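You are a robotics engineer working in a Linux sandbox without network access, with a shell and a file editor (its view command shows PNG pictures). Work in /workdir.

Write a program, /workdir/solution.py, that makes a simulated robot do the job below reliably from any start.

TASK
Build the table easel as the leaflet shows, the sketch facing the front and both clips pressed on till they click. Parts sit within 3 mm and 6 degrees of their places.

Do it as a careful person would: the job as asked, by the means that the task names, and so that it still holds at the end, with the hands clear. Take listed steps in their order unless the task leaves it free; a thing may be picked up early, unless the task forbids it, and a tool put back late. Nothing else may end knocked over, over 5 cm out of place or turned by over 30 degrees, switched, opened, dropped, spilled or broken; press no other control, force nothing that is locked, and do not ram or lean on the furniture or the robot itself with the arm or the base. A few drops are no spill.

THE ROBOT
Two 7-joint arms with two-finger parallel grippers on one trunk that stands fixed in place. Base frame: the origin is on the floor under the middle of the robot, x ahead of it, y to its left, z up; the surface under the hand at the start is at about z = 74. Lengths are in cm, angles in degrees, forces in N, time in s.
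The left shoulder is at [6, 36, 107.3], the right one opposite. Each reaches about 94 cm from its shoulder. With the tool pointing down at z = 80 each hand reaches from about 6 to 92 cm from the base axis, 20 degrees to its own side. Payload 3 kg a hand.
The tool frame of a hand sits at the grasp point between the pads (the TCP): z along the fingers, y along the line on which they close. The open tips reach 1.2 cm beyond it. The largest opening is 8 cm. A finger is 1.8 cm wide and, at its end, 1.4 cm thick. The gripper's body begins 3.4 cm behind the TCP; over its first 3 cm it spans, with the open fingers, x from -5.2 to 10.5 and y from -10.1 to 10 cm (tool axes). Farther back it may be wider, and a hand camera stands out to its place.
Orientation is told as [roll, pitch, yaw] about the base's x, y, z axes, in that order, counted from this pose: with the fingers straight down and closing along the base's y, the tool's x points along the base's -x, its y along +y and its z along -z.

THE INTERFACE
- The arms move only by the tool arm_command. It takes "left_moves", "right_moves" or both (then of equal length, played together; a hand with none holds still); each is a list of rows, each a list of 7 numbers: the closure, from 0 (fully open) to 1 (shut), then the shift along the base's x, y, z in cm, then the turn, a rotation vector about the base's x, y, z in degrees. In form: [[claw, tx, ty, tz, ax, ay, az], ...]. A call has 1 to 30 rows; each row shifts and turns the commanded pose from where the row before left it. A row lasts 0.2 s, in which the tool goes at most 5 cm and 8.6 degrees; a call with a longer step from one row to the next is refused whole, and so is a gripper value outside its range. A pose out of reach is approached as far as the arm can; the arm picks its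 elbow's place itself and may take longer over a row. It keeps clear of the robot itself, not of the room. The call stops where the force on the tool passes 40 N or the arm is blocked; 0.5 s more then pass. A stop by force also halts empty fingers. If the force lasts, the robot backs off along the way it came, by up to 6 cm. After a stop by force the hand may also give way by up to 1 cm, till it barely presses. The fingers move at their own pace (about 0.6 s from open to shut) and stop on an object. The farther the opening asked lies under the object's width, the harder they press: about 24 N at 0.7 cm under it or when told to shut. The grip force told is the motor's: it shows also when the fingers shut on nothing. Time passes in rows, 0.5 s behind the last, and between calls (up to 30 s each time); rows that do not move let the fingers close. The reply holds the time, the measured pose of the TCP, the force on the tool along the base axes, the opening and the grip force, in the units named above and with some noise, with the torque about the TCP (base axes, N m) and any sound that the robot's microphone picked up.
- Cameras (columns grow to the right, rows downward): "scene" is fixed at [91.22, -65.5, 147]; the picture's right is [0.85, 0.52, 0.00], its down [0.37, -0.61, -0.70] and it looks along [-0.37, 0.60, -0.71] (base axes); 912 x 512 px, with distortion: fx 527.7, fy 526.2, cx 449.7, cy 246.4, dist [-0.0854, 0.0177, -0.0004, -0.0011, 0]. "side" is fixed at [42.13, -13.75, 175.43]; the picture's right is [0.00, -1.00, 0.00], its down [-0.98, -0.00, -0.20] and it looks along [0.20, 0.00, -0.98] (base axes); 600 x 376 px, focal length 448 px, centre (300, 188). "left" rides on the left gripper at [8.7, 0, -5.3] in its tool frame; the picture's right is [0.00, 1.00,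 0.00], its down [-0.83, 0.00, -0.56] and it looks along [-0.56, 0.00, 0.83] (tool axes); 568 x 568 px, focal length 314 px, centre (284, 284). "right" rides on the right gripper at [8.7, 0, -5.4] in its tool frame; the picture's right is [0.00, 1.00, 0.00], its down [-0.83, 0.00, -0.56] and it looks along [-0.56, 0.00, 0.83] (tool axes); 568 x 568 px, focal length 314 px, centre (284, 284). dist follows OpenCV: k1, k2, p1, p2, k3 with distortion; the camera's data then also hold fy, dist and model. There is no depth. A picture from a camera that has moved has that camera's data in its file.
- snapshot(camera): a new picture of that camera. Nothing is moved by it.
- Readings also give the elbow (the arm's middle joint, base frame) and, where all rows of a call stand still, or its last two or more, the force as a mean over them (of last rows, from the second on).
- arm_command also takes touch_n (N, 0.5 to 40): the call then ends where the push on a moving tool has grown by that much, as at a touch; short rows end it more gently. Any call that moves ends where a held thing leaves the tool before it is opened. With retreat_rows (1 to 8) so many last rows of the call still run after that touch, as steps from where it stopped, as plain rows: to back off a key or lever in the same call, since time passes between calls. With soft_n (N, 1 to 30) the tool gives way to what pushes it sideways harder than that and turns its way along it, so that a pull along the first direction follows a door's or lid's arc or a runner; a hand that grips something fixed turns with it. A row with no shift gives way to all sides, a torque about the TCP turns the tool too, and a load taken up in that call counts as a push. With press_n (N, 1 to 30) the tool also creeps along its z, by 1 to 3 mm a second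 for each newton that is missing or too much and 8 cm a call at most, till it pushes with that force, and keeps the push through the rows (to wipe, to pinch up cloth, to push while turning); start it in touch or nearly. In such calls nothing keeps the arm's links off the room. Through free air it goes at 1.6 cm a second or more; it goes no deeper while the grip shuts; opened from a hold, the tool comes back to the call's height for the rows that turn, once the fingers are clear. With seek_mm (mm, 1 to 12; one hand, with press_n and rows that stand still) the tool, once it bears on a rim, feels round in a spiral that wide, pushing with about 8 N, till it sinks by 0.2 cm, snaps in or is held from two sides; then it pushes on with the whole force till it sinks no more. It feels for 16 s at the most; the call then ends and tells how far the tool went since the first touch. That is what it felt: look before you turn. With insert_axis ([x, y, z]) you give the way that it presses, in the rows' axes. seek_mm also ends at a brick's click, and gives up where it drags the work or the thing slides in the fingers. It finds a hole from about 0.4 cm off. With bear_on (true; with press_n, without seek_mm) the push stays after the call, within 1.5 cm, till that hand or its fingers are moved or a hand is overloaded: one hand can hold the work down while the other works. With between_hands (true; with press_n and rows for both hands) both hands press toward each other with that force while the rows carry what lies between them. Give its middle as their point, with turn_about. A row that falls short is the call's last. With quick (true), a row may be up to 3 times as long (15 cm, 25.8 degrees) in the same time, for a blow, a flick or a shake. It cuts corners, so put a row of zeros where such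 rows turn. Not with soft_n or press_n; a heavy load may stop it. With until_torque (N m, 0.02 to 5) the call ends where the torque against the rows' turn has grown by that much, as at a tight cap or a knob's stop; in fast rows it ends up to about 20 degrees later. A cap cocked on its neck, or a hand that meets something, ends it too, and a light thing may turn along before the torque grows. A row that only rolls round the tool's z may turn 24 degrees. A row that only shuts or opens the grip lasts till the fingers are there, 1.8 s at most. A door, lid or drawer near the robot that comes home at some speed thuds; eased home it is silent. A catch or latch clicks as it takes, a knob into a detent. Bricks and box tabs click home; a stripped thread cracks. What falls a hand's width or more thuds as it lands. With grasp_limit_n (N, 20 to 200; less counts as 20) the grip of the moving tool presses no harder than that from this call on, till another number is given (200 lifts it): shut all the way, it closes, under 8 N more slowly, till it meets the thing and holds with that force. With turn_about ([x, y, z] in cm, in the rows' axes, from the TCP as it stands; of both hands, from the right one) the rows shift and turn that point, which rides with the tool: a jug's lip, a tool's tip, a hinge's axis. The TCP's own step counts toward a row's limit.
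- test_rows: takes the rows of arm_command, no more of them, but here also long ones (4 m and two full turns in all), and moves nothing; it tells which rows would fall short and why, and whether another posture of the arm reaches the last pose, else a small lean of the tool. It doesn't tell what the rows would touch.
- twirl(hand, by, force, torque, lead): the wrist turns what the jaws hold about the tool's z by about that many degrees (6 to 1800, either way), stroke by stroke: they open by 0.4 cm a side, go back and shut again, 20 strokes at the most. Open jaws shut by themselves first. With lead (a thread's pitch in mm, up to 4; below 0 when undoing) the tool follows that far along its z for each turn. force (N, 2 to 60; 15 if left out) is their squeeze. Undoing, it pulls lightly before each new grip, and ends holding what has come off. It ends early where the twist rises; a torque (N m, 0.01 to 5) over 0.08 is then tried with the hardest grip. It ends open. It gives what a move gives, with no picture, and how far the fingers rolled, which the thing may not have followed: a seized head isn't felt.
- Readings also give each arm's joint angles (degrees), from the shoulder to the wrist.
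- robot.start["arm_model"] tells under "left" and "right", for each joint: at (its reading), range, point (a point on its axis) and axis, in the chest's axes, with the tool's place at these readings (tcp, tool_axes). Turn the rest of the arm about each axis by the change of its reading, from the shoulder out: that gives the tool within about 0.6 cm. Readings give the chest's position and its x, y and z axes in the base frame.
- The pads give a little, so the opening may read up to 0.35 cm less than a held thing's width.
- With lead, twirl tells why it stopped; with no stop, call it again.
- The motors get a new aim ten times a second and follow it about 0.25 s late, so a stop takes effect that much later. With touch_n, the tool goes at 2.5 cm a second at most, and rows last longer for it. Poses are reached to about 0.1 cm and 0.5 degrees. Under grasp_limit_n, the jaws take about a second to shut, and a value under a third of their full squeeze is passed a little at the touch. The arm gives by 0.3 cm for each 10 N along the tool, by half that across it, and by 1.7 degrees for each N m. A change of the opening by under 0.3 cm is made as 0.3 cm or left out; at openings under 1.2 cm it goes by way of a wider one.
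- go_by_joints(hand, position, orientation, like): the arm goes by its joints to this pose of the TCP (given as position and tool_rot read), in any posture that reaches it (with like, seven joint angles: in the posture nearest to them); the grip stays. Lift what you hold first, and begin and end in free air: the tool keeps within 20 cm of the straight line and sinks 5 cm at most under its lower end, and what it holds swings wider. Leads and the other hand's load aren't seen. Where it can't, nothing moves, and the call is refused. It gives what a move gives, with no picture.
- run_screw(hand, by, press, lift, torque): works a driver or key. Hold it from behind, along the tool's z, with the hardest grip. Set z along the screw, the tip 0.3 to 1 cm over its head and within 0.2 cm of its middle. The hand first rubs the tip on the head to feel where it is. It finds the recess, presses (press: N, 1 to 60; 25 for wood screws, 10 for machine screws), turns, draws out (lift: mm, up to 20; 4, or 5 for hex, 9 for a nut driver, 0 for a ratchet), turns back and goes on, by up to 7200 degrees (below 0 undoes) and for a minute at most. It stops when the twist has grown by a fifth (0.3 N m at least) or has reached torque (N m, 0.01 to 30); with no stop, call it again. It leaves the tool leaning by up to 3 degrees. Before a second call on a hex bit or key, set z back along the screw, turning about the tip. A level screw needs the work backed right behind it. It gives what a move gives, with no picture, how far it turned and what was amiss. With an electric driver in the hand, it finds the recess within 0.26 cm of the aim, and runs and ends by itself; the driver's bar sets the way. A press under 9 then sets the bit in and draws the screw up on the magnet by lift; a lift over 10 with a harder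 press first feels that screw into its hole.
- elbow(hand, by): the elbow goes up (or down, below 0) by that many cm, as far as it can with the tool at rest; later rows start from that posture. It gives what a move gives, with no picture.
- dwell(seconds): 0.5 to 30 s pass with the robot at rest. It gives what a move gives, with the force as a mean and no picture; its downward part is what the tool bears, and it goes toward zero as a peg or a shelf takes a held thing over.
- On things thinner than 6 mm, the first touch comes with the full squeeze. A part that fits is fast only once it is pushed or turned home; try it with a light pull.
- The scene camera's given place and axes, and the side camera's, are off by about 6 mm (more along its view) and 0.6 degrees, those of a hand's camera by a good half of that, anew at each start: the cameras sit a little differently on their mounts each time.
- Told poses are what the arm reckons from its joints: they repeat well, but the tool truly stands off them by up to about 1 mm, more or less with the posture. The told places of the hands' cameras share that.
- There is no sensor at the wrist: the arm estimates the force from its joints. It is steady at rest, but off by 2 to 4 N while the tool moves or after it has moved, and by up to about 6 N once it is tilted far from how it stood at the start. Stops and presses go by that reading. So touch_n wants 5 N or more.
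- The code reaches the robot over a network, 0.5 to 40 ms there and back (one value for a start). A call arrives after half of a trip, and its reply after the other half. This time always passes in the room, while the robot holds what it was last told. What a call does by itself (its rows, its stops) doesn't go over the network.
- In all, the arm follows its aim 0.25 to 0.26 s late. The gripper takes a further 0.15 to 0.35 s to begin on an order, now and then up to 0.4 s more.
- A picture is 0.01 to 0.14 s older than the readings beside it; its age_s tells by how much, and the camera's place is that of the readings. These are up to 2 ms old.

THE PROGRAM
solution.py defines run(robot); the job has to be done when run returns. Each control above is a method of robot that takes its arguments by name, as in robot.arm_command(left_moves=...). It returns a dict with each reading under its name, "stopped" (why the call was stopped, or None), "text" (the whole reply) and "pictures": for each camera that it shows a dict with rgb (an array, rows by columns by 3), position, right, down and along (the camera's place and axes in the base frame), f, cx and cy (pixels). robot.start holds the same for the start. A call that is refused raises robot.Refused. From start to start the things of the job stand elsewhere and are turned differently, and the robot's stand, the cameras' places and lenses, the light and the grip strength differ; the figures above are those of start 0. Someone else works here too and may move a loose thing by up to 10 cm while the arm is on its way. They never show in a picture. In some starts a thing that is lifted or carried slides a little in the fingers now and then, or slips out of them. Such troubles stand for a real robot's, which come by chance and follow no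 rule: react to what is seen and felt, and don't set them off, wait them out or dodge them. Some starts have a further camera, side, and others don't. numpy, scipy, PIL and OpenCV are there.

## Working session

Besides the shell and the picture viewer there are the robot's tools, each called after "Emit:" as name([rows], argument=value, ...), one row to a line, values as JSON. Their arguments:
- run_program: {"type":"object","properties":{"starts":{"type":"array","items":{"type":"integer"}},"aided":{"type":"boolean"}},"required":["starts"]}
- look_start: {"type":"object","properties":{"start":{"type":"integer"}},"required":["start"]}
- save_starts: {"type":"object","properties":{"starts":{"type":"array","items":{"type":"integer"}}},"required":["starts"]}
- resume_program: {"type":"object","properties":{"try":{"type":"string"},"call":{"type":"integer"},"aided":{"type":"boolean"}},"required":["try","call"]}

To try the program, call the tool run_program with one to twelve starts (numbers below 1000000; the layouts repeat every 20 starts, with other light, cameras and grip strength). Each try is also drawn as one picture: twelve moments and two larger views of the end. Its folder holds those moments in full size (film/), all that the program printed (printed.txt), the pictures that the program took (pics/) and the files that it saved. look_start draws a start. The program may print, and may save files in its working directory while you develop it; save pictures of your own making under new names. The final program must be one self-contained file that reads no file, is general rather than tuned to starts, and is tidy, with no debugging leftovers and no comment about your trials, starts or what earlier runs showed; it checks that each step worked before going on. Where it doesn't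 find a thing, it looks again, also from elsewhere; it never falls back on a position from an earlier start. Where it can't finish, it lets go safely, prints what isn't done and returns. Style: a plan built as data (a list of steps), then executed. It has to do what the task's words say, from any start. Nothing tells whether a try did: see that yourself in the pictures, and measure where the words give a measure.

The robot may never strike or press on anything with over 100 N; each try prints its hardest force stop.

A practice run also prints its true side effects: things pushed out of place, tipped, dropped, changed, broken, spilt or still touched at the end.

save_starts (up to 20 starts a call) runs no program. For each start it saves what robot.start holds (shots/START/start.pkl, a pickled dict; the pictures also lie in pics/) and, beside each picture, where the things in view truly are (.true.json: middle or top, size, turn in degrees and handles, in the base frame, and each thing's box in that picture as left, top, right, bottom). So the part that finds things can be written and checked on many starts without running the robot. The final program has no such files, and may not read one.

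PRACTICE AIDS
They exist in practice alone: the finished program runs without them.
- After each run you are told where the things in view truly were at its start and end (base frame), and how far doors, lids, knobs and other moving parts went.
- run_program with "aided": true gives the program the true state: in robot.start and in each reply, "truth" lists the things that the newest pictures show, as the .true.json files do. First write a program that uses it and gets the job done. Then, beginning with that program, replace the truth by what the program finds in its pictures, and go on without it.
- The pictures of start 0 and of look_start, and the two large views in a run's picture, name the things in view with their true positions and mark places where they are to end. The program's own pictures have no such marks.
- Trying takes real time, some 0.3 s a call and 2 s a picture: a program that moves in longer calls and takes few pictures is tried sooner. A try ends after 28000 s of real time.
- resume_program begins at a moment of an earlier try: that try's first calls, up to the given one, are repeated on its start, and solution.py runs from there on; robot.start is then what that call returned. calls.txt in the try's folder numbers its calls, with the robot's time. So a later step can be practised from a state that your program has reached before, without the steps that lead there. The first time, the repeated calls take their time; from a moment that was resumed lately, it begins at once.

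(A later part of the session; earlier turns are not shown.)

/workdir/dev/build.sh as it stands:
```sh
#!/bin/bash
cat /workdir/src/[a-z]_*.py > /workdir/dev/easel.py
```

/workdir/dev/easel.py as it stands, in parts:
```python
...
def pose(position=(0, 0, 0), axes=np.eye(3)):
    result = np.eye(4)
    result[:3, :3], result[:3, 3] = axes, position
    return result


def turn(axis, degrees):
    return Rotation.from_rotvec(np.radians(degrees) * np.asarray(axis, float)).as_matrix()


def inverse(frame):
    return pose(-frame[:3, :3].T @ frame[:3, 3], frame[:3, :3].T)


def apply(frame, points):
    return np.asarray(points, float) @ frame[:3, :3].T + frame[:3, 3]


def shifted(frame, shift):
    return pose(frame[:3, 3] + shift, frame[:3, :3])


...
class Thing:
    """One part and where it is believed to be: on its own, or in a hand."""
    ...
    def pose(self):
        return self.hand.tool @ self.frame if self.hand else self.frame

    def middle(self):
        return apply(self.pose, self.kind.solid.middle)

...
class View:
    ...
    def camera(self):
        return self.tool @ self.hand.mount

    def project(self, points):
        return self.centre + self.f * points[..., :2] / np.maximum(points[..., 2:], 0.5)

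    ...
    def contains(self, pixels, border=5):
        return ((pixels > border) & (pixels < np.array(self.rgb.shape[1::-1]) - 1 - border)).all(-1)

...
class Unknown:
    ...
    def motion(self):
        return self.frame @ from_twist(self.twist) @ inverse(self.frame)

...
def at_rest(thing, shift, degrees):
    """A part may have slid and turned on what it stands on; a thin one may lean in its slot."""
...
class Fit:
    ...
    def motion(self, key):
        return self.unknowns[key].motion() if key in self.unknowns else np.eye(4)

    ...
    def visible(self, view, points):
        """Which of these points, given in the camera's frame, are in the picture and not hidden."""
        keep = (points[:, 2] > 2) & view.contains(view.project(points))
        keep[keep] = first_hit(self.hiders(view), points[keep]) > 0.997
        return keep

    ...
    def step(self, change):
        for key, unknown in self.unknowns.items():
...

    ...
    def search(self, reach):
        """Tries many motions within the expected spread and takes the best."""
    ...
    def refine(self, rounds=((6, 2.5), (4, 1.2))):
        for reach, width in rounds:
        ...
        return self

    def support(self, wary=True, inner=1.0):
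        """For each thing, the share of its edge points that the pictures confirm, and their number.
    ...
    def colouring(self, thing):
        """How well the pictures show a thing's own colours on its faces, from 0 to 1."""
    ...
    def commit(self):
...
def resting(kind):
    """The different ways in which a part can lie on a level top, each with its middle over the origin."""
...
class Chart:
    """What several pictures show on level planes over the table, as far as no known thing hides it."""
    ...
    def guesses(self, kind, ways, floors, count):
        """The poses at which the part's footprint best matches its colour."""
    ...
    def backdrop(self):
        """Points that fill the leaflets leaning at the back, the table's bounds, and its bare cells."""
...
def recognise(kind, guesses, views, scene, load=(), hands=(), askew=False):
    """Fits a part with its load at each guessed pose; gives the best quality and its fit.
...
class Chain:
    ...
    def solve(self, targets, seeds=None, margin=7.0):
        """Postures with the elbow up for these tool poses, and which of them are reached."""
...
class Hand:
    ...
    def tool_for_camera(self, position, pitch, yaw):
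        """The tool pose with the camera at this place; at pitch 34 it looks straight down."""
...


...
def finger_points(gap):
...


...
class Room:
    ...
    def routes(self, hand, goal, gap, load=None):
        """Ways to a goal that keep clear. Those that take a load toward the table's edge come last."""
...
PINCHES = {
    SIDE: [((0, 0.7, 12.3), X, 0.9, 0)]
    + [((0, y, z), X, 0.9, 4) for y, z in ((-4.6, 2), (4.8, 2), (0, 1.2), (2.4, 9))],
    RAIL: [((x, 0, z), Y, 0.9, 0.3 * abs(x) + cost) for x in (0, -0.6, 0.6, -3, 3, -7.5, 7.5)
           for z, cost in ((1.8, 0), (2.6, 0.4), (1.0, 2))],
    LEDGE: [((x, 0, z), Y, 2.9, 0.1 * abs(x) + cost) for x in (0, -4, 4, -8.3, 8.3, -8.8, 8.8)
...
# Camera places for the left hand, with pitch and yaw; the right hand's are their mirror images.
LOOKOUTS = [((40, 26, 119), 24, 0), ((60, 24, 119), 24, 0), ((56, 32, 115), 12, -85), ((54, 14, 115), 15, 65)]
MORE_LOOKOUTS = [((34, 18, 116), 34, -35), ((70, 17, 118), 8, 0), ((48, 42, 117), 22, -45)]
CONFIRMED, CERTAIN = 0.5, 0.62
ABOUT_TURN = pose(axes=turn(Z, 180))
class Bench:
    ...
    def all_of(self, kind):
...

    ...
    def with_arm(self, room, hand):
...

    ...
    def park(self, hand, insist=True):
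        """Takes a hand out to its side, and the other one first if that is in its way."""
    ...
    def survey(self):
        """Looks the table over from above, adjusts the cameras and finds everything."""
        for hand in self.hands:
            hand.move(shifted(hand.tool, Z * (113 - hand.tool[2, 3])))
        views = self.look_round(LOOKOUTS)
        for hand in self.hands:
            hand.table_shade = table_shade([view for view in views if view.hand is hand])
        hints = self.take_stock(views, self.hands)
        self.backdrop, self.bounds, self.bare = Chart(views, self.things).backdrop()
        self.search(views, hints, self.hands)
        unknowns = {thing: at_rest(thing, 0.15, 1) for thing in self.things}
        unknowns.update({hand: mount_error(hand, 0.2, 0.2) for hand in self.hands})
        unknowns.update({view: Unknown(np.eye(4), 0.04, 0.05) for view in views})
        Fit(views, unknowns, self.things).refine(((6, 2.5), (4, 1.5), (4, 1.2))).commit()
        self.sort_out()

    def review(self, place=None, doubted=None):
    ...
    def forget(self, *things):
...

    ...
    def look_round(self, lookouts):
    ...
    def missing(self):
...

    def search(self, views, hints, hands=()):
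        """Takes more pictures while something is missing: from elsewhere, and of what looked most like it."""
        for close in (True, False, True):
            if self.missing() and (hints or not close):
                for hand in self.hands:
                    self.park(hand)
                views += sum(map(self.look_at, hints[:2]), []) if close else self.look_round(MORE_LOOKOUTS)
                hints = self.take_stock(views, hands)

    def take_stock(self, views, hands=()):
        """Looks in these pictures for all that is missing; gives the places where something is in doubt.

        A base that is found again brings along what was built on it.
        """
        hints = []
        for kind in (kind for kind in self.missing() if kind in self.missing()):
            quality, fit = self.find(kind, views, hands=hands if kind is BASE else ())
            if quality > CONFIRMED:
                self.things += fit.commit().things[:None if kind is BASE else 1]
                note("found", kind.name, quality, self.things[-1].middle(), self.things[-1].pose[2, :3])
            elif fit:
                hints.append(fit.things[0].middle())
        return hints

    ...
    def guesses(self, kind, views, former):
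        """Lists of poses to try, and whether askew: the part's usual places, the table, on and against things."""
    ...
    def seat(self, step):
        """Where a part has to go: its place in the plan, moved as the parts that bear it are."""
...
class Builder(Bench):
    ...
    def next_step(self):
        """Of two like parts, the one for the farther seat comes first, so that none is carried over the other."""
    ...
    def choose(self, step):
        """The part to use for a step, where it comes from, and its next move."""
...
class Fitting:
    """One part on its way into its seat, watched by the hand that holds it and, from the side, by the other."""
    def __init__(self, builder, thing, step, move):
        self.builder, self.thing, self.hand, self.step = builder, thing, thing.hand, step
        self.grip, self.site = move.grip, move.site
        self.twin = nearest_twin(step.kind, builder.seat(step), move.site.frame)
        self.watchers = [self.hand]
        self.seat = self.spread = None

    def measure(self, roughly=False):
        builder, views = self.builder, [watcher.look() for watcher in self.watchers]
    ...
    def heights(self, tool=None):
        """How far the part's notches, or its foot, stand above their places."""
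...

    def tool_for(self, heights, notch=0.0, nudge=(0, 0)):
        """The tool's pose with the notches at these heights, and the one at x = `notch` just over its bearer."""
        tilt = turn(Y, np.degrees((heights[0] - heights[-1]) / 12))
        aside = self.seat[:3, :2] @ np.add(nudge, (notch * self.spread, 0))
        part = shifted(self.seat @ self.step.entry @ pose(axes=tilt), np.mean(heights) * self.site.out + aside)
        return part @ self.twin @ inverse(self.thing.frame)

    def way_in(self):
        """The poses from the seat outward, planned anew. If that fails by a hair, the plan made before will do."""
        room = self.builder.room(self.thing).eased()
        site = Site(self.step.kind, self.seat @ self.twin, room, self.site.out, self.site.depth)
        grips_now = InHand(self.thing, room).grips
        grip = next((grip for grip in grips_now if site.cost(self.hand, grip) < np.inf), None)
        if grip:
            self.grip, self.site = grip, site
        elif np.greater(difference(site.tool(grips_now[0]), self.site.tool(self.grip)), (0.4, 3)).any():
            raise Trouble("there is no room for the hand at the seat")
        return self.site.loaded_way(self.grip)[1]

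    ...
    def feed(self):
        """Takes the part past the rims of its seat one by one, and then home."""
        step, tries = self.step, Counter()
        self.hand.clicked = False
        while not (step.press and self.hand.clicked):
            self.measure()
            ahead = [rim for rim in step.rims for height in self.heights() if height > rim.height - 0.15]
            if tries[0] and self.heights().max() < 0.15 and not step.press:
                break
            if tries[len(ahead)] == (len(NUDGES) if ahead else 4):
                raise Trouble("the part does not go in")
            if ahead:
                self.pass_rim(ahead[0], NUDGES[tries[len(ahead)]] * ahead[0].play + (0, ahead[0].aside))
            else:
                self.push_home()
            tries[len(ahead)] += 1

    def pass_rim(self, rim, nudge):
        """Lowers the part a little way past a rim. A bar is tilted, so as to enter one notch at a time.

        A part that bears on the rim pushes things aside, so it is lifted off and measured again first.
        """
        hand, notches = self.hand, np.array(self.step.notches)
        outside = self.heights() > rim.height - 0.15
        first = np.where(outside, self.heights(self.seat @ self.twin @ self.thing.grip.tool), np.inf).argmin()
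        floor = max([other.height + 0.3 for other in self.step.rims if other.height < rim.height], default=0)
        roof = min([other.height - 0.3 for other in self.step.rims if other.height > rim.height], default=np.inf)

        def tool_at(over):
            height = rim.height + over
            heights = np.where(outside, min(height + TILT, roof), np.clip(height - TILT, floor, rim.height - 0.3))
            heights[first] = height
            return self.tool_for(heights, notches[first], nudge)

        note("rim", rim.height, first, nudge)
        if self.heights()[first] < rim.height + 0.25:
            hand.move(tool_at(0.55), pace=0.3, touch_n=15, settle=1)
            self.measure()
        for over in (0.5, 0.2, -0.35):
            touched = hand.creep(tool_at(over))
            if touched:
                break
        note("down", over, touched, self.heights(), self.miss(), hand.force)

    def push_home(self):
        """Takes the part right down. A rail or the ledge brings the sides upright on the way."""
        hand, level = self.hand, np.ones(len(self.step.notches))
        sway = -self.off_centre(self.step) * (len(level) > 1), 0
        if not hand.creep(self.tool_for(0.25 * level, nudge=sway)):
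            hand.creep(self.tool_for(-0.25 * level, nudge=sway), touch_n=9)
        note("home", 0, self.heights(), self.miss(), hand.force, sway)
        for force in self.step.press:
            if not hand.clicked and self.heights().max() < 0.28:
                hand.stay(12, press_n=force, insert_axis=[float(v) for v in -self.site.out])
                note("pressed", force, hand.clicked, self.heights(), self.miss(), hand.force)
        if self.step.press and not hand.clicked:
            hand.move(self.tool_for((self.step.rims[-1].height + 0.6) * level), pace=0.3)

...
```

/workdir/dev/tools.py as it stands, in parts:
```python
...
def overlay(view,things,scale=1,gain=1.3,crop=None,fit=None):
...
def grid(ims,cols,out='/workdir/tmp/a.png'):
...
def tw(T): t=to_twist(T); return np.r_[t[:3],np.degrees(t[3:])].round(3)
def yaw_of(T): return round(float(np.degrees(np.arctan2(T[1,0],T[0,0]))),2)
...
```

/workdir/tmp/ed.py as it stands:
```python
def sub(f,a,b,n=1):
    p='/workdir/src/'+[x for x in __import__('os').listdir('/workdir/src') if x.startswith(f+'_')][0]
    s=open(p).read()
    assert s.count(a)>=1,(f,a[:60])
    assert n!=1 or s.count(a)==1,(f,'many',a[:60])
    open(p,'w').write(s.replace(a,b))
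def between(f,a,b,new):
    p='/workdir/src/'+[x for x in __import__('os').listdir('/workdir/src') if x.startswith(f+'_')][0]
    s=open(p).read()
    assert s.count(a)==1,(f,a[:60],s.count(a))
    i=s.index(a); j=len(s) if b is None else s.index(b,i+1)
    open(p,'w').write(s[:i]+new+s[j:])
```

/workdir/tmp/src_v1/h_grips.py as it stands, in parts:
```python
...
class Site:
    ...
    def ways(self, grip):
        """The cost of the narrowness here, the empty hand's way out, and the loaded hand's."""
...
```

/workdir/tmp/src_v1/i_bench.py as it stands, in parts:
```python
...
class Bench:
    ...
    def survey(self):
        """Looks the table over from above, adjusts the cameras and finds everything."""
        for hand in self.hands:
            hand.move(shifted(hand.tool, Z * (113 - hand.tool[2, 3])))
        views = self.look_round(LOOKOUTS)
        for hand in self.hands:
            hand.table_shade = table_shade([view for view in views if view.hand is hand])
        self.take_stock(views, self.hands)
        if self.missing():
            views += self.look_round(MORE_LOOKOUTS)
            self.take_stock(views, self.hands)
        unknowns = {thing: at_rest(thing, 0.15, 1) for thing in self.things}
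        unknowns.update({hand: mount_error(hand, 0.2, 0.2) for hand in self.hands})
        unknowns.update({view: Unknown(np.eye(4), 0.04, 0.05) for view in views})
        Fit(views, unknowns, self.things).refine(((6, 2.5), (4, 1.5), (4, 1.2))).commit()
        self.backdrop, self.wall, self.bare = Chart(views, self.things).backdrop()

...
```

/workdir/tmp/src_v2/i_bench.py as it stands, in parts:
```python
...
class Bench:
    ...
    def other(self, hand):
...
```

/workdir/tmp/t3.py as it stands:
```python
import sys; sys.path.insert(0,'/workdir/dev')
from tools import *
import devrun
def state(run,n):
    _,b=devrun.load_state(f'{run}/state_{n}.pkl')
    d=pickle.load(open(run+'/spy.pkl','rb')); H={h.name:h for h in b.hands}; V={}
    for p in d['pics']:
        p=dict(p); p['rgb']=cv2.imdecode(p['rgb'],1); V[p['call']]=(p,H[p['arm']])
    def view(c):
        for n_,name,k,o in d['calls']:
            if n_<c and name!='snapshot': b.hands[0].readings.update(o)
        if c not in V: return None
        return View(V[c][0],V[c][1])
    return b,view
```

```bash
cd /workdir; cat src/c_view.py; cat dev/tools.py | head -60
```

```text
# ---------------------------------------------------------------------------- things and pictures

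TABLE = 74.0
# Shades of each material: logarithms of red to green, blue to green and brightness, against the table's.
SHADES = {
    "table": [(0, 0, 0), (0, 0, -0.6), (0.04, 0.02, 0.25)],
    "paper": [(0.18, 0.05, 0.7), (0.18, 0.03, 0.2), (0.17, 0.03, -0.5), (0.14, 0, -1.3)],
    "red wood": [(0.55, -0.15, -0.2), (0.48, -0.06, -0.1), (0.4, 0.02, 0.1), (0.32, 0.08, 0.35),
                 (0.55, -0.2, -1.0), (0.68, -0.2, -1.2), (0.45, -0.2, -1.3)],
    "pale wood": [(0.34, -0.18, 0.3), (0.36, -0.25, -0.1), (0.38, -0.33, -0.4), (0.36, -0.35, -0.9)],
    "brown wood": [(0.39, -0.12, 0), (0.4, -0.24, -0.6), (0.31, -0.09, -0.45), (0.39, -0.29, -0.95)],
    "dark wood": [(0.34, -0.05, -0.2), (0.35, -0.1, -0.6), (0.35, -0.2, -0.9), (0.33, -0.18, -1.3)],
    "red": [(0.62, 0.12, 0.3), (0.78, 0.08, 0.1), (0.93, 0.03, -0.1), (1.08, 0, -0.2), (1.25, -0.05, -0.3),
            (0.9, -0.15, -0.9), (1.08, -0.18, -1.0), (1.27, -0.2, -1.0)],
    "blue": [(-0.03, 0.27, -0.1), (-0.15, 0.38, -0.4), (-0.33, 0.47, -0.7), (-0.28, 0.32, -1.1), (-0.2, 0.17, -1.6)],
}
SHADE_SPREAD = np.float32([0.06, 0.06, 0.35])


class Thing:
    """One part and where it is believed to be: on its own, or in a hand."""

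    def __init__(self, kind, frame):
        self.kind, self.frame, self.hand, self.grip = kind, frame, None, None
        self.setbacks = []

    @property
    def pose(self):
        return self.hand.tool @ self.frame if self.hand else self.frame

    def middle(self):
        return apply(self.pose, self.kind.solid.middle)

    def pass_to(self, hand):
        self.frame, self.hand = inverse(hand.tool) @ self.pose if hand else self.pose, hand


GRIPPER = Solid([
    taper((-3.2, 3.2), (-10.3, 10.3), (-11, -3.4), top_x=(-2.1, 2.1)),
    block((-5.3, -2), (-1.6, 1.6), (-8.3, -4.5)),
    block((7.3, 11.2), (-1.4, 1.4), (-8.4, -4.4)),
    taper((2, 5), (-0.6, 0.6), (-10.2, -6.6), top_x=(7, 9)),
    block((-4.5, 4.5), (-4.5, 4.5), (-22, -11)),
    block((-3.2, 3.2), (-8.6, 8.6), (-16, -11))])
PALM = Solid([block((-2.2, 2.4), (-11, 11), (-6, -3.2))])


@functools.cache
def fingers(gap, margin=0.0):
    y, m = gap / 2, margin
    return Solid(mirrored([block((-0.9 - m, 0.9 + m), (y - m, y + 1.4 + m), (-1.0 - m, 1.2 + m)),
                           taper((-1.05 - m, 1.05 + m), (y + 1.0 - m, y + 2.6 + m), (-3.6, -1.0),
                                 top_x=(-0.9 - m, 0.9 + m), top_y=(y + 0.6 - m, y + 1.5 + m))]))


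def camera_pose(picture):
    axes = np.c_[picture["right"], picture["down"], picture["along"]]
    return pose(picture["position"], Rotation.from_matrix(axes).as_matrix())


class View:
    """A picture from a hand's camera."""

    def __init__(self, picture, hand):
        self.hand, self.f = hand, picture["f"]
        self.centre = np.array([picture["cx"], picture["cy"]]) - 0.5
        self.rgb = np.asarray(picture["rgb"], np.float32)
        self.tool = pose(hand.tool[:3, 3], (camera_pose(picture) @ inverse(hand.told_mount))[:3, :3])
        self.partner_tool = hand.partner.tool
        self.fingers, self.partner_fingers = (fingers(round(each.gap, 1), 0.12) for each in (hand, hand.partner))
        logs = np.log(cv2.GaussianBlur(self.rgb, (0, 0), 0.8) + 8)
        self.shades = logs @ np.float32([[1, 0, 1 / 3], [-1, -1, 1 / 3], [0, 1, 1 / 3]])
        self.likenesses = None

    def camera(self):
        return self.tool @ self.hand.mount

    def project(self, points):
        return self.centre + self.f * points[..., :2] / np.maximum(points[..., 2:], 0.5)

    def rays(self, pixels):
        return np.concatenate([(pixels - self.centre) / self.f, np.ones_like(pixels[..., :1])], axis=-1)

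    def contains(self, pixels, border=5):
        return ((pixels > border) & (pixels < np.array(self.rgb.shape[1::-1]) - 1 - border)).all(-1)

    def likeness(self, colour):
        """How much each pixel looks like this material, from 0 to 1."""
        if self.likenesses is None:
            shades = ((self.shades - self.hand.table_shade) / SHADE_SPREAD).reshape(-1, 3)
            square, odds = (shades * shades) @ np.ones(3, np.float32), {}
            for name, typical in SHADES.items():
                nearest = np.min([t @ t - shades @ (2 * t) for t in np.float32(typical) / SHADE_SPREAD], axis=0)
                odds[name] = (1 + (square + nearest).reshape(self.rgb.shape[:2]) / 5) ** -4
            best = np.max(list(odds.values()), axis=0) + 1e-3
            self.likenesses = {name: value / best for name, value in odds.items()}
        return self.likenesses[colour]

    def edges_near(self, pixels, normals, reach, colour, inside):
        """The offsets and strengths of the strongest edges on the line across each point."""
        steps = np.arange(-reach - 3, reach + 4)
        lines = pixels[:, None] + steps[:, None] * normals[:, None]
        along = (normals @ [[0, 1], [-1, 0]])[:, None]
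        profile = sum(sample(self.rgb, lines + k * along) for k in (-1.5, 0, 1.5)) / 3
        slope = np.linalg.norm(profile[:, 3:-1] - profile[:, 1:-3], axis=-1)
        before, here, after = slope[:, :-2], slope[:, 1:-1], slope[:, 2:]
        peak = (here >= before) & (here > after) & self.contains(lines[:, 3:-3], 1)
        offsets = steps[3:-3] + 0.5 * (before - after) / np.minimum(before - 2 * here + after, -1e-3) * peak
        contrast = (here / (8 + 0.08 * np.linalg.norm(profile[:, 3:-3], axis=-1))) ** 2
        like = sample(self.likeness(colour), lines)
        strengths = peak * contrast / (1 + contrast)
        for side, within in zip((like[:, :-6] + like[:, 1:-5], like[:, 5:-1] + like[:, 6:]), inside):
            strengths = strengths * np.where(within[:, None], 0.3 + 0.35 * side, 1 - 0.15 * side)
        best = np.argsort(-strengths, axis=1)[:, :3 + reach // 4]
        return np.take_along_axis(offsets, best, 1), np.take_along_axis(strengths, best, 1)


def sample(image, pixels):
    """The image's values at a two-dimensional array of pixel places."""
    return cv2.remap(image, pixels.astype(np.float32), None, cv2.INTER_LINEAR)


def first_hit(solids, rays):
    """Where rays from the camera first meet one of these solids, each given with its pose in the camera."""
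    first, ways = np.full(len(rays), np.inf), unit(rays)
    for solid, frame in solids:
        centre = apply(frame, solid.middle)
        near = centre @ centre - (ways @ centre) ** 2 < solid.radius ** 2
        if near.any():
            first[near] = np.minimum(first[near], solid.hit(inverse(frame)[:3, 3], rays[near] @ frame[:3, :3]))
    return first
import sys,pickle; sys.path.insert(0,'/workdir/dev')
from easel import *
import easel
class FakeHand:
    def __init__(s,n):
        s.name=n; s.told_mount=pose((8.66,0,-5.37 if n=='left' else -5.41),np.c_[Y,unit(np.array([-.8268,0,-.5625])),unit(np.array([-.5625,0,.8268]))]); s.mount=s.told_mount.copy()
KINDS={'easel base':BASE,'easel side':SIDE,'cross rail':RAIL,'pencil ledge':LEDGE,'drawing board':BOARD,'stump cup':CUP,'board clip':CLIP,'slotted rack':RACK,'board holder':HOLDER}
def truth_things(tr):
    out=[]
    for t in tr:
        if t['name'] in KINDS:
            k=KINDS[t['name']]; R=turn(Z,t['yaw'])@turn(X,t['tilt'])
            out.append(Thing(k,pose(np.array(t['centre'])-R@k.solid.middle,R)))
    return out
def overlay(view,things,scale=1,gain=1.3,crop=None,fit=None):
    im=np.clip(255*(view.rgb/255.)**(1/gain),0,255).astype(np.uint8)[:,:,::-1]
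    im=cv2.resize(im,None,fx=scale,fy=scale,interpolation=cv2.INTER_CUBIC)
    f=fit or Fit([view],{t:loose(t,1,1) for t in things},things) if things else None
    for t in things:
        pts,px,n,e=f.samples(view,t,3.5)
        for p in px:
            q=((p+.5)*scale-.5).round().astype(int); im[q[1],q[0]]=(255,255,0)
            if scale>=2: im[q[1]:q[1]+2,q[0]:q[0]+2]=(255,255,0)
    if crop is not None: im=im[int(crop[1]*scale):int(crop[3]*scale),int(crop[0]*scale):int(crop[2]*scale)]
    return cv2.rotate(im,cv2.ROTATE_180)
def grid(ims,cols,out='/workdir/tmp/a.png'):
    h=max(i.shape[0] for i in ims); w=max(i.shape[1] for i in ims)
    ims=[np.pad(i,((0,h-i.shape[0]),(0,w-i.shape[1]),(0,0))) for i in ims]
    while len(ims)%cols: ims.append(np.zeros_like(ims[0]))
    cv2.imwrite(out,np.vstack([np.hstack(ims[i:i+cols]) for i in range(0,len(ims),cols)]))
def tw(T): t=to_twist(T); return np.r_[t[:3],np.degrees(t[3:])].round(3)
def yaw_of(T): return round(float(np.degrees(np.arctan2(T[1,0],T[0,0]))),2)
np.set_printoptions(suppress=True,linewidth=200)
def load_spy(path):
    d=pickle.load(open(path+'/spy.pkl','rb')); H={n:FakeHand(n) for n in('left','right')}
    for n in H:
        if len(d['start_pics'])>1: H[n].told_mount=inverse(reading_pose(d['start'],n))@camera_pose(d['start_pics'][n]); H[n].mount=H[n].told_mount.copy()
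    V=[]
    for p in d['pics']:
        p=dict(p); p['rgb']=cv2.imdecode(p['rgb'],1); v=View(p,H[p['arm']],p['gap']); v.tag=p['tag']; v.truth=p['truth']; V.append(v)
    return d,H,V
def all_truth(s):
    import json,glob
    out={}
    for f in sorted(glob.glob(f'/workdir/shots/{s}/pics/*.true.json')):
        j=json.load(open(f)); j=j['things'] if isinstance(j,dict) and 'things' in j else j
        for t in j: out[(t['name'],tuple(t['centre']))]=t
    return list(out.values())
```

```bash
cd /workdir; python3 tmp/z1.py | grep "rail\|ledge" | cut -c1-100; awk '/==== top rail/{c++} c>=2' runs/048_start96/log.txt | grep -v "measure\|relocate" | cut -c1-110 | sed -n 1,30p
```

```text
034_start20/ top rail 1.4 0 7 [-0.02 0.04]
036_start33/ top rail 1.4 0 3 [0 0]
036_start34/ ledge 0.6 0 3 [0 0]
036_start40/ top rail 1.4 1 4 [-0.02 -0.04]
036_start40/ top rail 1.4 0 3 [0.02 0.04]
036_start42/ top rail 1.4 1 3 [-0.02 -0.04]
037_start49/ top rail 1.4 1 3 [0.02 0.04]
037_start50/ top rail 1.4 1 3 [0 0]
037_start51/ low rail 1.4 1 4 [-0.02 -0.04]
037_start52/ ledge 0.6 1 7 [-0.06 0.06]
037_start53/ low rail 2.8 0 3 [0 0.25]
037_start54/ ledge 0.6 0 3 [0 0]
038_start56/ low rail 1.4 1 4 [-0.02 -0.04]
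038_start56/ top rail 1.4 0 6 [-0.02 0.04]
038_start59/ top rail 1.4 0 3 [0.02 -0.04]
038_start59/ top rail 1.4 1 4 [0 0]
038_start64/ ledge 0.6 1 10 [0 0.13]
042_start71/ low rail 1.4 0 4 [-0.02 -0.04]
042_start71/ top rail 1.4 1 4 [0 0]
042_start74/ top rail 1.4 1 4 [-0.02 -0.04]
042_start79/ top rail 1.4 1 17 [-0.05 -0.14]
047_start85/ ledge 0.6 1 3 [0.06 0.06]
047_start88/ ledge 0.6 0 3 [0.06 0.06]
047_start89/ low rail 1.4 1 3 [0.04 0.04]
047_start91/ top rail 1.4 1 17 [-0.14 -0.14]
047_start91/ top rail 1.4 0 7 [0 0]
047_start93/ top rail 2.8 0 4 [0.05 0.25]
048_start111 low rail 1.4 1 4 [-0.04 -0.04]
048_start94/ top rail 1.4 1 4 [-0.04 -0.04]
048_start96/ top rail 1.4 1 18 [-0.14 -0.14]
048_start97/ low rail 1.4 0 3 [-0.04 -0.04]
048_start97/ top rail 1.4 1 5 [0.04 -0.04]
('ledge', '0.6', 1) 124
('ledge', '0.6', 2) 20
('ledge', '0.6', 3) 4
('ledge', '0.6', 7) 1
('ledge', '0.6', 9) 1
('low rail', '1.4', 1) 141
('low rail', '1.4', 2) 17
('low rail', '1.4', 3) 2
('low rail', '1.4', 4) 4
('low rail', '2.8', 1) 152
('low rail', '2.8', 2) 11
('low rail', '2.8', 3) 1
('top rail', '1.4', 1) 126
('top rail', '1.4', 2) 18
('top rail', '1.4', 3) 6
('top rail', '1.4', 4) 5
('top rail', '1.4', 5) 1
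('top rail', '1.4', 6) 1
('top rail', '1.4', 7) 2
('top rail', '1.4', 9) 3
('top rail', '2.8', 1) 153
('top rail', '2.8', 2) 8
('top rail', '2.8', 4) 1
402 477s ==== top rail
402 477s way top rail set down left [7.51 0 1.78] 0.9 16.23 [70 37.2 74] None
413 494s ==== top rail
413 494s way top rail put in left [0 0 1.8] 0.9 0.72 [56.32 13.51 87.02] None
421 507s gripped 0.86 29.1 [0.2 -1.1 -0.1]
426 514s at [8.29 8.18] [[-0.19 -0.15] [-0.12 0.06]] -0.07
429 520s watcher [2.92 -30.84 12.82] 27.71
431 520s at [8.34 8.25] [[-0.22 -0.26] [-0.25 0.01]] 0.02
435 523s at [3.71 3.71] [[-0.03 0.06] [-0.04 -0.05]] 0.01
435 523s rim 2.8 0 [0 0.25]
438 528s down -0.35 False [2.45 3.22] [[-0.01 0.21] [-0.05 0.21]] [0.3 -1.2 -0.2]
440 528s at [2.47 3.19] [[0.04 0.22] [0.01 0.3]] 0.01
440 528s rim 2.8 1 [0 0.25]
443 532s down -0.35 False [1.74 2.46] [[-0.06 0.25] [-0.09 0.25]] [1.1 -2.1 -1]
445 532s at [1.73 2.46] [[0 0.27] [-0.03 0.27]] 0
445 532s rim 1.4 1 [0 0]
448 536s down -0.35 False [1.89 1.26] [[0.1 0.03] [0.08 0.08]] [0.9 1 2.7]
450 536s at [1.8 1.45] [[0.03 -0.01] [-0.11 -0.03]] 0.14
450 536s rim 1.4 0 [0 0]
453 541s down -0.35 False [1.02 1.74] [[0 -0.03] [-0.16 -0.03]] [0.6 -0.2 0.4]
455 541s at [1.01 1.72] [[0.01 -0.02] [-0.07 -0.04]] 0.06
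455 541s rim 1.4 1 [0 0]
458 545s down -0.35 False [0.28 1.01] [[0.06 -0.03] [-0.02 0.03]] [0 -0.6 -0.2]
460 545s at [0.29 1.05] [[0.07 -0.02] [-0.01 0.02]] 0.05
462 549s home 0 [0.02 0.05] [[0.17 0.05] [0.12 0]] [-0.8 -1.5 7.8] (0.04 0)
464 549s at [0.01 0.05] [[0.03 0.03] [-0.01 0]] 0.05
469 553s released 0.9 [0.07 0.01 0.02 0.04 -0.2 -0.16]
469 553s ==== ledge
469 553s way ledge put in left [8.8 0 1.8] 2.9 22.67 [51.88 9.47 77.77] None
479 569s gripped 2.9 29.5 [-0.5 -0.5 0.9]
```

```bash
cd /workdir; cat > tmp/q2.py <<'E'
import sys; sys.path.insert(0,'/workdir/tmp')
from t3 import *
b,view=state('runs/048_start103',20)
V=[v for v in map(view,range(3,21)) if v]
print(len(V))
b.forget(*b.all_of(CUP)); b.last_places={}
chart=Chart(V,b.things); ways=resting(CUP)
G=chart.guesses(CUP,ways[:1],[TABLE],8)+chart.guesses(CUP,ways[1:],[TABLE],6)
for g in G:
    q,f=recognise(CUP,[g],V,b.things)
    if f: t=f.things[0]; print(apply(g,CUP.solid.middle).round(1),yaw_of(g),g[2,:3].round(1),round(q,2),f.support()[t],round(f.colouring(t),2),apply(f.motion(t)@t.frame,CUP.solid.middle).round(1))
t=Thing(CUP,pose((86.0,1.74,74),turn(Z,13)))
f=Fit(V,{t:at_rest(t,.3,3)},b.things).refine(); print('true',f.support()[t],f.colouring(t)); f.commit()
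ims=[]
for v in V:
    p=v.project(apply(inverse(v.camera()),t.middle()))
    print(p.round(),Fit([v],{t:at_rest(t,.3,3)},b.things).support()[t],round(Fit([v],{t:at_rest(t,.3,3)},b.things).colouring(t),2))
    if v.contains(p):
        c=np.clip(p,45,523); ims.append(overlay(v,[t],3,gain=1.8,crop=(c[0]-45,c[1]-45,c[0]+45,c[1]+45)))
grid(ims,4)
E
python3 tmp/q2.py
```

```text
8
[ 76.  -46.4  77. ] 0.0 [0. 0. 1.] 0.24 (np.float64(0.3939393939393939), np.float64(198.0)) 0.63 [ 76.8 -46.2  77. ]
[ 76.4 -46.4  77. ] 16.0 [0. 0. 1.] 0.24 (np.float64(0.3869346733668342), np.float64(199.0)) 0.63 [ 76.8 -46.2  77. ]
[ 76. -46.  77.] 116.0 [0. 0. 1.] 0.24 (np.float64(0.3888888888888889), np.float64(198.0)) 0.62 [ 76.8 -46.2  77. ]
[ 76.4 -46.4  77. ] 164.0 [0. 0. 1.] 0.2 (np.float64(0.34688995215311), np.float64(209.0)) 0.6 [ 76.9 -47.1  77. ]
[ 76.4 -46.4  77. ] 40.0 [0. 0. 1.] 0.19 (np.float64(0.3188010899182561), np.float64(183.5)) 0.6 [ 76.5 -45.8  77. ]
[83.6  3.2 77. ] 76.0 [0. 0. 1.] 0.01 (np.float64(0.05118110236220472), np.float64(127.0)) 0.3 [83.6  3.1 77. ]
[83.6  2.8 77. ] 104.0 [0. 0. 1.] 0.87 (np.float64(0.9782608695652172), np.float64(69.0)) 0.94 [86.   1.7 77. ]
[83.6  2.8 77. ] 44.0 [0. 0. 1.] 0.86 (np.float64(0.9782608695652174), np.float64(69.0)) 0.93 [86.   1.8 77. ]
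[ 76.8 -46.8  75.8] 8.0 [0. 1. 0.] 0.34 (np.float64(0.4891304347826087), np.float64(184.0)) 0.7 [ 77.  -47.4  75.8]
[ 76.8 -46.8  75.8] -172.0 [0. 1. 0.] 0.27 (np.float64(0.41943734015345263), np.float64(195.5)) 0.67 [ 76.9 -46.9  75.8]
[ 76.8 -46.8  75.8] 28.0 [0. 1. 0.] 0.34 (np.float64(0.49189189189189175), np.float64(185.0)) 0.7 [ 77.  -47.4  75.8]
[ 76.8 -46.8  75.8] -152.0 [0. 1. 0.] 0.3 (np.float64(0.4493506493506493), np.float64(192.5)) 0.67 [ 76.9 -47.   75.8]
[ 76.  -46.4  77. ] 0.0 [ 0.  0. -1.] 0.25 (np.float64(0.4120603015075376), np.float64(199.0)) 0.63 [ 76.8 -46.2  77. ]
[ 76.8 -46.8  75.8] 168.0 [0. 1. 0.] 0.27 (np.float64(0.41943734015345263), np.float64(195.5)) 0.67 [ 76.9 -46.9  75.8]
true (np.float64(0.9637681159420289), np.float64(69.0)) 0.9238817329524258
[129. 524.] (np.float64(0.9444444444444443), np.float64(18.0)) 0.97
[460. 520.] (np.float64(1.0), np.float64(3.0)) 0.95
[130. 408.] (0.0, 0) 0.0
[459. 405.] (0.0, 0) 0.0
[462. 391.] (np.float64(1.0), np.float64(15.0)) 0.76
[112. 408.] (0.0, 0) 0.0
[-12. 196.] (np.float64(0.9565217391304345), np.float64(23.0)) 0.97
[593. 163.] (np.float64(0.9500000000000001), np.float64(10.0)) 0.92
```

View /workdir/tmp/a.png

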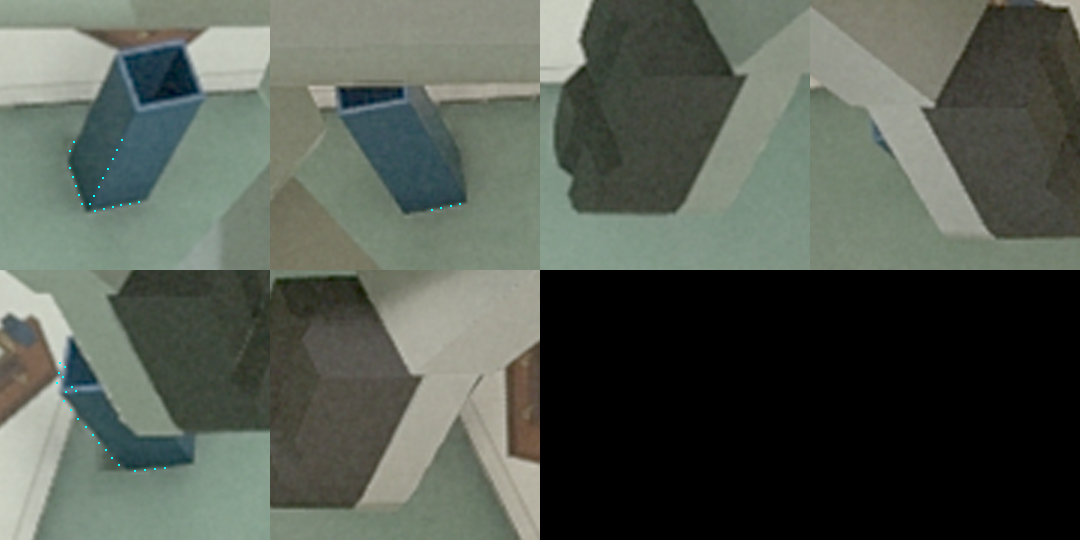

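```bash
cd /workdir; cat > tmp/q3.py <<'E'
import sys; sys.path.insert(0,'/workdir/tmp')
from t3 import *
import copy
b,view=state('runs/048_start103',20)
V=[v for v in map(view,range(3,21)) if v]
proto={v.hand.name:v for v in V}
xs=np.arange(26,100,4.); ys=np.arange(48,-50,-4.)
def cover(looks):
    C=np.zeros((len(xs),len(ys)))
    for (x,y,z),p,yaw in looks:
        T={h.name:h.tool_for_camera((x,y*h.outward,z),p,yaw*h.outward) for h in b.hands}
        for h in b.hands:
            if not h.chain.solve([T[h.name]])[1][0]: print('unreachable',x,y,z,p,yaw)
            v=copy.copy(proto[h.name]); v.tool=T[h.name]; v.partner_tool=T[h.partner.name]
            for dz in (0,3,6):
                P=np.array([(a,c,74+dz) for a in xs for c in ys])
                C+=Fit([],{},[]).visible(v,apply(inverse(v.camera()),P)).reshape(C.shape)/3
        print('apart',round(cdist(*[apply(T[n],GRIPPER_POINTS) for n in T]).min(),1),end='; ')
    print()
    for x,row in list(zip(xs,C))[::-1]: print(int(x),''.join(str(min(9,int(c+.34))) for c in row))
if __name__=='__main__':
    cover(LOOKOUTS); cover(LOOKOUTS+[((72,19,118),14,-10)]); cover(LOOKOUTS+[((70,17,118),8,0)])
E
python3 tmp/q3.py
```

```text
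apart 31.7; apart 27.7; apart 30.5; apart 22.2; 
98 0111222221222321222221111
94 0111222332222223322311111
90 1011133344212134444321111
86 1122234454310244444322211
82 2343344555441245544333322
78 3444445566644566655444443
74 2444445567666677655544442
70 2444445567766777655544432
66 2344445566776776555544432
62 2444445556677766555554432
58 3444445556788776555554443
54 3444445556778776555554443
50 3444445556777776555554432
46 2444445556777776555554432
42 3444445556765655555554443
38 3344445544554554445554433
34 2333444334443443333444332
30 2233333333334433333333322
26 1122222333444434332222211
apart 31.7; apart 27.7; apart 30.5; apart 22.2; unreachable 72 19 118 14 -10
unreachable 72 19 118 14 -10
apart 13.5; 
98 1222344442344443444442222
94 1222344554444445544422222
90 2122245566434356665432222
86 2233345676532466666433322
82 3454456677663467766444433
78 4555556688866788876555554
74 3555556679888899766655553
70 3555556679988999766655543
66 3455556678998998766655543
62 3555556668899988666665543
58 3444456668999987666555443
54 3444445556899986555554443
50 3444445556777776555554432
46 2444445556777776555554432
42 3444445556765655555554443
38 3344445544554554445554433
34 2333444334443443333444332
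30 2233333333334433333333322
26 1122222333444434332222211
apart 31.7; apart 27.7; apart 30.5; apart 22.2; unreachable 70 17 118 8 0
unreachable 70 17 118 8 0
apart 13.7; 
98 1222334443444543444332222
94 1222334554444445544422222
90 2122244566434356665432222
86 2233345676532466665433322
82 3454455677663467765444433
78 4555556688866788866555554
74 3555556679888899766655553
70 3555556679988999766655543
66 3455556678998998766655542
62 2555556668899988666665542
58 3444455556788776555555443
54 3444445556778776555554443
50 3444445556777776555554432
46 2444445556777776555554432
42 3444445556765655555554443
38 3344445544554554445554433
34 2333444334443443333444332
30 2233333333334433333333322
26 1122222333444434332222211
```

```bash
cd /workdir; cat > tmp/q4.py <<'E'
import sys; sys.path.insert(0,'/workdir/tmp')
from q3 import *
cover([((64,20,115),18,-22)])
cover(LOOKOUTS[:2]+[((64,20,115),18,-22)]+LOOKOUTS[2:])
cover([((62,16,115),10,0)])
for (x,y,z),p,yaw in LOOKOUTS+MORE_LOOKOUTS+[((64,20,115),18,-22),((62,16,115),10,0)]:
    h=b.hands[0]; T=h.tool_for_camera((x,y,z),p,yaw); P=np.vstack([apply(T,GRIPPER_POINTS),apply(T,finger_points(8.0))]); print((x,y,z),T[:3,3].round(),P[:,2].min().round(1),P[:,0].max().round(1),h.chain.solve([T])[0].round(),h.chain.solve([T])[1])
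E
python3 tmp/q4.py
```

```text
apart 11.4; 
98 0111001122222222210001110
94 0111101122222222111001110
90 1111111111222221111112111
86 1111211111122211111221111
82 1111122111122111122211111
78 1111122221112212222211111
74 1111112222222222222111111
70 1111111222222222221111111
66 1111111222222222211111111
62 1111111122222222211111111
58 1111111112222222111111111
54 0011111111222221111111100
50 0000111111222221111110000
46 0000000111122211110000000
42 0000000001111111000000000
38 0000000000001000000000000
34 0000000000000000000000000
30 0000000000000000000000000
26 0000000000000000000000000
apart 31.7; apart 27.7; apart 11.4; apart 30.5; apart 22.2; 
98 1222223333444543432222221
94 1222323454444445433322221
90 2122244455434355555333222
86 2233445565432455555543322
82 3454566666553456666544432
78 4555567787756678877655554
74 3555566789888899877655553
70 3555556789988999876655543
66 3455556788998998766655543
62 3555556678899988766665543
58 4555556668999998666665554
54 3455556667999997666665543
50 3444556667999997666655432
46 2444445667899987665554432
42 3444445556886766555554443
38 3344445544565554445554433
34 2333444334443443333444332
30 2233333333334433333333322
26 1122222333444434332222211
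apart 11.7; 
98 1000112221112111222110001
94 1100112222111112222110011
90 1111112222222222222111111
86 1111111222222222221111111
82 1111111222222222221111111
78 1111111222222222221111111
74 1111111122222222211111111
70 1111111122222222211111111
66 1111111122222222111111111
62 0111111112222222111111110
58 0111111112222222111111110
54 0111111111222221111111100
50 0000000001111111000000100
46 0000000000000000000000000
42 0000000000000000000000000
38 0000000000000000000000000
34 0000000000000000000000000
30 0000000000000000000000000
26 0000000000000000000000000
(40, 26, 119) [ 46.  26. 110.] 109.0 59.0 [[ 11. -10.   0. 122.   5.  91.  11.]] [ True]
(60, 24, 119) [ 66.  24. 110.] 109.0 79.0 [[ 10.  28.   0.  72.   4. 104.  10.]] [ True]
(56, 32, 115) [ 57.  25. 108.] 106.5 67.6 [[ 18.  -2.  -2. 119. -12.  68. -63.]] [ True]
(54, 14, 115) [ 57.  21. 108.] 106.1 68.6 [[ 10.  -1.   2. 119.  16.  66.  70.]] [ True]
(34, 18, 116) [ 38.  16. 107.] 105.1 53.4 [[ 33.  -7.  -0. 126.  -1.  96.  -2.]] [ True]
(70, 17, 118) [ 78.  17. 111.] 110.1 85.5 [[ 14.  55.   1.  24.   1. 108.  15.]] [False]
(48, 42, 117) [ 53.  38. 109.] 107.2 65.0 [[  5.  -5.  -1. 120. -15.  82. -37.]] [ True]
(64, 20, 115) [ 70.  18. 107.] 105.7 82.3 [[17. 37. -0. 62. -2. 99. -6.]] [ True]
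(62, 16, 115) [ 70.  16. 108.] 106.8 78.0 [[16. 28.  0. 75.  3. 86. 16.]] [ True]
```

```bash
cd /workdir; cat > tmp/e.py <<'E'
import sys; sys.path.insert(0,'/workdir/tmp')
from ed import *
between('i','LOOKOUTS = [((40','CONFIRMED, CERTAIN','''LOOKOUTS = [((40, 26, 119), 24, 0), ((60, 24, 119), 24, 0), ((62, 16, 115), 10, 0), ((56, 32, 115), 12, -85),
            ((54, 14, 115), 15, 65)]
MORE_LOOKOUTS = [((34, 18, 116), 34, -35), ((64, 20, 115), 18, -22), ((48, 42, 117), 22, -45)]
''')
sub('i','''        self.backdrop, self.bounds, self.bare = Chart(views, self.things).backdrop()
        self.search(views, hints, self.hands)
''','''        if self.missing():
            self.backdrop, self.bounds, self.bare = Chart(views, self.things).backdrop()
            self.search(views, hints, self.hands)
''')
sub('i','''refine(((6, 2.5), (4, 1.5), (4, 1.2))).commit()
''','''refine(((6, 2.5), (4, 1.5), (4, 1.2))).commit()
        self.backdrop, self.bounds, self.bare = Chart(views, self.things).backdrop()
''')
between('i','    def search(self, views','        hints = []\n','''    def search(self, views, hints, hands=()):
        """Takes more pictures while something is missing: from elsewhere, and of what looked most like it."""
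        for close, enough in ((True, CERTAIN), (False, CERTAIN), (True, CONFIRMED)):
            if self.missing() and (hints or not close):
                for hand in self.hands:
                    self.park(hand)
                views += sum(map(self.look_at, hints[:2]), []) if close else self.look_round(MORE_LOOKOUTS)
                hints = self.take_stock(views, hands, enough)

    def take_stock(self, views, hands=(), enough=CERTAIN):
        """Looks in these pictures for all that is missing; gives the places where something is in doubt.

        A base that is found again brings along what was built on it.
        """
''')
sub('i','''            if quality > CONFIRMED:
                self.things +=''','''            if quality > (enough if kind in PINCHES else CONFIRMED):
                self.things +=''')
# pivot the nudges
between('j','    def tool_for(self','    def way_in','''    def tool_for(self, heights, backs=(0.0,), right=0.0):
        """The tool's pose with the part's notches at these heights and this far back, and the whole to the right."""
        axes = turn(Y, np.degrees(heights[0] - heights[-1]) / 12) @ turn(Z, np.degrees(backs[-1] - backs[0]) / 12)
        shift = np.mean(heights) * self.site.out + self.seat[:3, :2] @ (right, np.mean(backs))
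        return shifted(self.seat @ self.step.entry @ pose(axes=axes), shift) @ self.twin @ inverse(self.thing.frame)

''')
sub('j','''        self.seat = self.spread = None
''','''        self.seat = self.spread = None
        self.backs = np.zeros(len(step.notches))
''')
sub('j','''NUDGES[tries[len(ahead)]] * ahead[0].play + (0, ahead[0].aside))''','''NUDGES[tries[len(ahead)]] * ahead[0].play)''')
sub('j','''        floor = max([other.height''','''        self.backs[first] = nudge[1]
        floor = max([other.height''')
sub('j','''            return self.tool_for(heights, notches[first], nudge)''','''            return self.tool_for(heights, self.backs + rim.aside, notches[first] * self.spread + nudge[0])''')
sub('j','''(len(level) > 1), 0
''','''(len(level) > 1)
''')
sub('j','nudge=sway','right=sway',2)
E
python3 tmp/e.py; dev/build.sh; awk '$1>=400' runs/048_start110/log.txt | grep -v "measure\|seeking\|seated" | cut -c1-150 | head -30;  awk '$1>=390' runs/048_start95/log.txt | grep -v "measure\|seeking\|seated" | cut -c1-150 | head -12
```

```text
403 524s refit clip 0.63 (0.93 96.5) [-0.35 -0.24 -0.01] [0.48 -0.39 0.17]
403 524s released 0.93 [0 0.02 0.1 0.03 0.24 0.31]
403 524s ==== cup
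403 524s way cup put in left [1.1 0 4.6] 3.6 22.39 [42.58 17.13 74.89] None
408 540s relocate cup 0.99 0.97 135.5 [0.13 0.07 -0.05] [0 0.03 -0.01]
411 543s relocate cup 0.99 0.79 182.5 [-0.02 0.01 -0.06] [0 -0.08 -0.77]
413 546s gripped 3.57 31.2 [0.3 -0.5 0.1]
415 548s PRINT Looking again, because there is no clear way for the left hand.
415 548s TROUBLE there is no clear way for the left hand
420 558s watcher [4.54 -30.71 13.98] 45.89
422 558s ==== cup
422 558s way cup put in left [1.02 0.01 4.45] 3.6 22.03 [42.58 17.13 74.89] None
424 562s PRINT Looking again, because there is no clear way for the left hand.
424 562s TROUBLE there is no clear way for the left hand
429 572s watcher [4.39 -30.69 14.09] 45.89
444 594s ==== cup
444 594s way cup set down left [1.03 0.01 4.47] 3.6 22.12 [68.4 36.8 74] None
455 622s relocate cup 0.97 1 135.5 [0.04 -0.02 -0.01] [0.03 0.03 0.1]
455 622s ==== cup
455 622s way cup put in left [0 1.1 4.6] 3.6 22.3 [42.68 17.34 74.98] None
458 630s relocate cup 0.96 0.99 131 [-0.02 -0.02 0] [0 0.06 -0.01]
461 634s relocate cup 0.98 0.86 217.5 [0.06 -0.01 0.02] [0.13 0.04 0.6]
463 637s gripped 3.55 31 [1.6 0.8 0.8]
468 644s at [10.83] [[2.22 -0.14]] 0
471 652s watcher [-9.27 23.63 12.04] 27.78
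473 652s at [10.9] [[2.36 -0.18]] 0
477 658s at [2.02] [[-0.04 0.05]] 0
477 658s rim 1.2 0 [0 0]
480 663s down -0.35 False [0.88] [[-0.03 0]] [1 -1.1 1.1]
482 663s at [0.88] [[-0.01 -0.05]] 0
391 522s released 0.95 [0.01 0 0.04 -0.39 0.08 0.33]
391 522s ==== cup
391 522s way cup put in right [-1.1 0 6] 3.6 37.26 [57.78 12.13 74.86] None
396 541s relocate cup 0 0 199.5 [-0.1 -0.06 0] [0 0 0.08]
396 541s PRINT Looking again, because the part is not where it was.
396 541s TROUBLE the part is not where it was
426 588s reconsider cup 0 0.81
426 588s moved [77.1 -6 76.92] [0.01 -0.01 1]
426 588s ==== cup
426 588s way cup set down right [0 0 4.6] 3.6 7.5 [49.2 -3.6 74] None
432 620s relocate cup 0.97 0.83 181 [-0.01 0.08 0.03] [0.03 0.13 -0.02]
435 624s relocate cup 0.95 0.91 270 [0 -0.03 0.07] [0.13 0.25 -0.23]
```

```bash
cd /workdir; cat > tmp/q5.py <<'E'
import sys; sys.path.insert(0,'/workdir/tmp')
from t3 import *
d=pickle.load(open('runs/048_start110/spy.pkl','rb'))
for n,name,k,o in d['calls']:
    if 413<=n<=416 and name=='test_rows': print(n,name,len(list(k.values())[0]),o['text'][:260])
b,view=state('runs/048_start110',422)
step=b.next_step(); t,src,m=b.choose(step); h=m.hand
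f=Fitting(b,t,step,m); f.seat=b.seat(step)
above=[shifted(f.way_in()[-1],z*Z) for z in (3,1.5,0)]
P,ok=h.chain.solve(above,margin=3.); print(h.posture,tw(h.tool),P.round(),ok,tw(above[0]))
room=b.with_arm(b.room(t),h.partner); load=(t.kind.solid,t.frame)
R=list(room.routes(h,above[ok.argmax()],h.gap,load)); print(len(R))
for r in R: print(np.array([x[:3,3] for x in r[::4]]).round().tolist())
E
python3 tmp/q5.py
```

```text
[  69.8   33.1  -14.8  110.    23.4   59.5 -163.3] [  34.35   -11.47    82.01  -168.835   35.057   33.489] [[  33.  -10.   -6.  163.   54.   16.  -91.]
 [  35.   -7.   -7.  162.   62.   15.  -97.]
 [  37.   -3.   -8.  161.   69.   14. -104.]] [ True  True  True] [ 41.302  20.13   90.006  88.03  134.488 -17.267]
0
```

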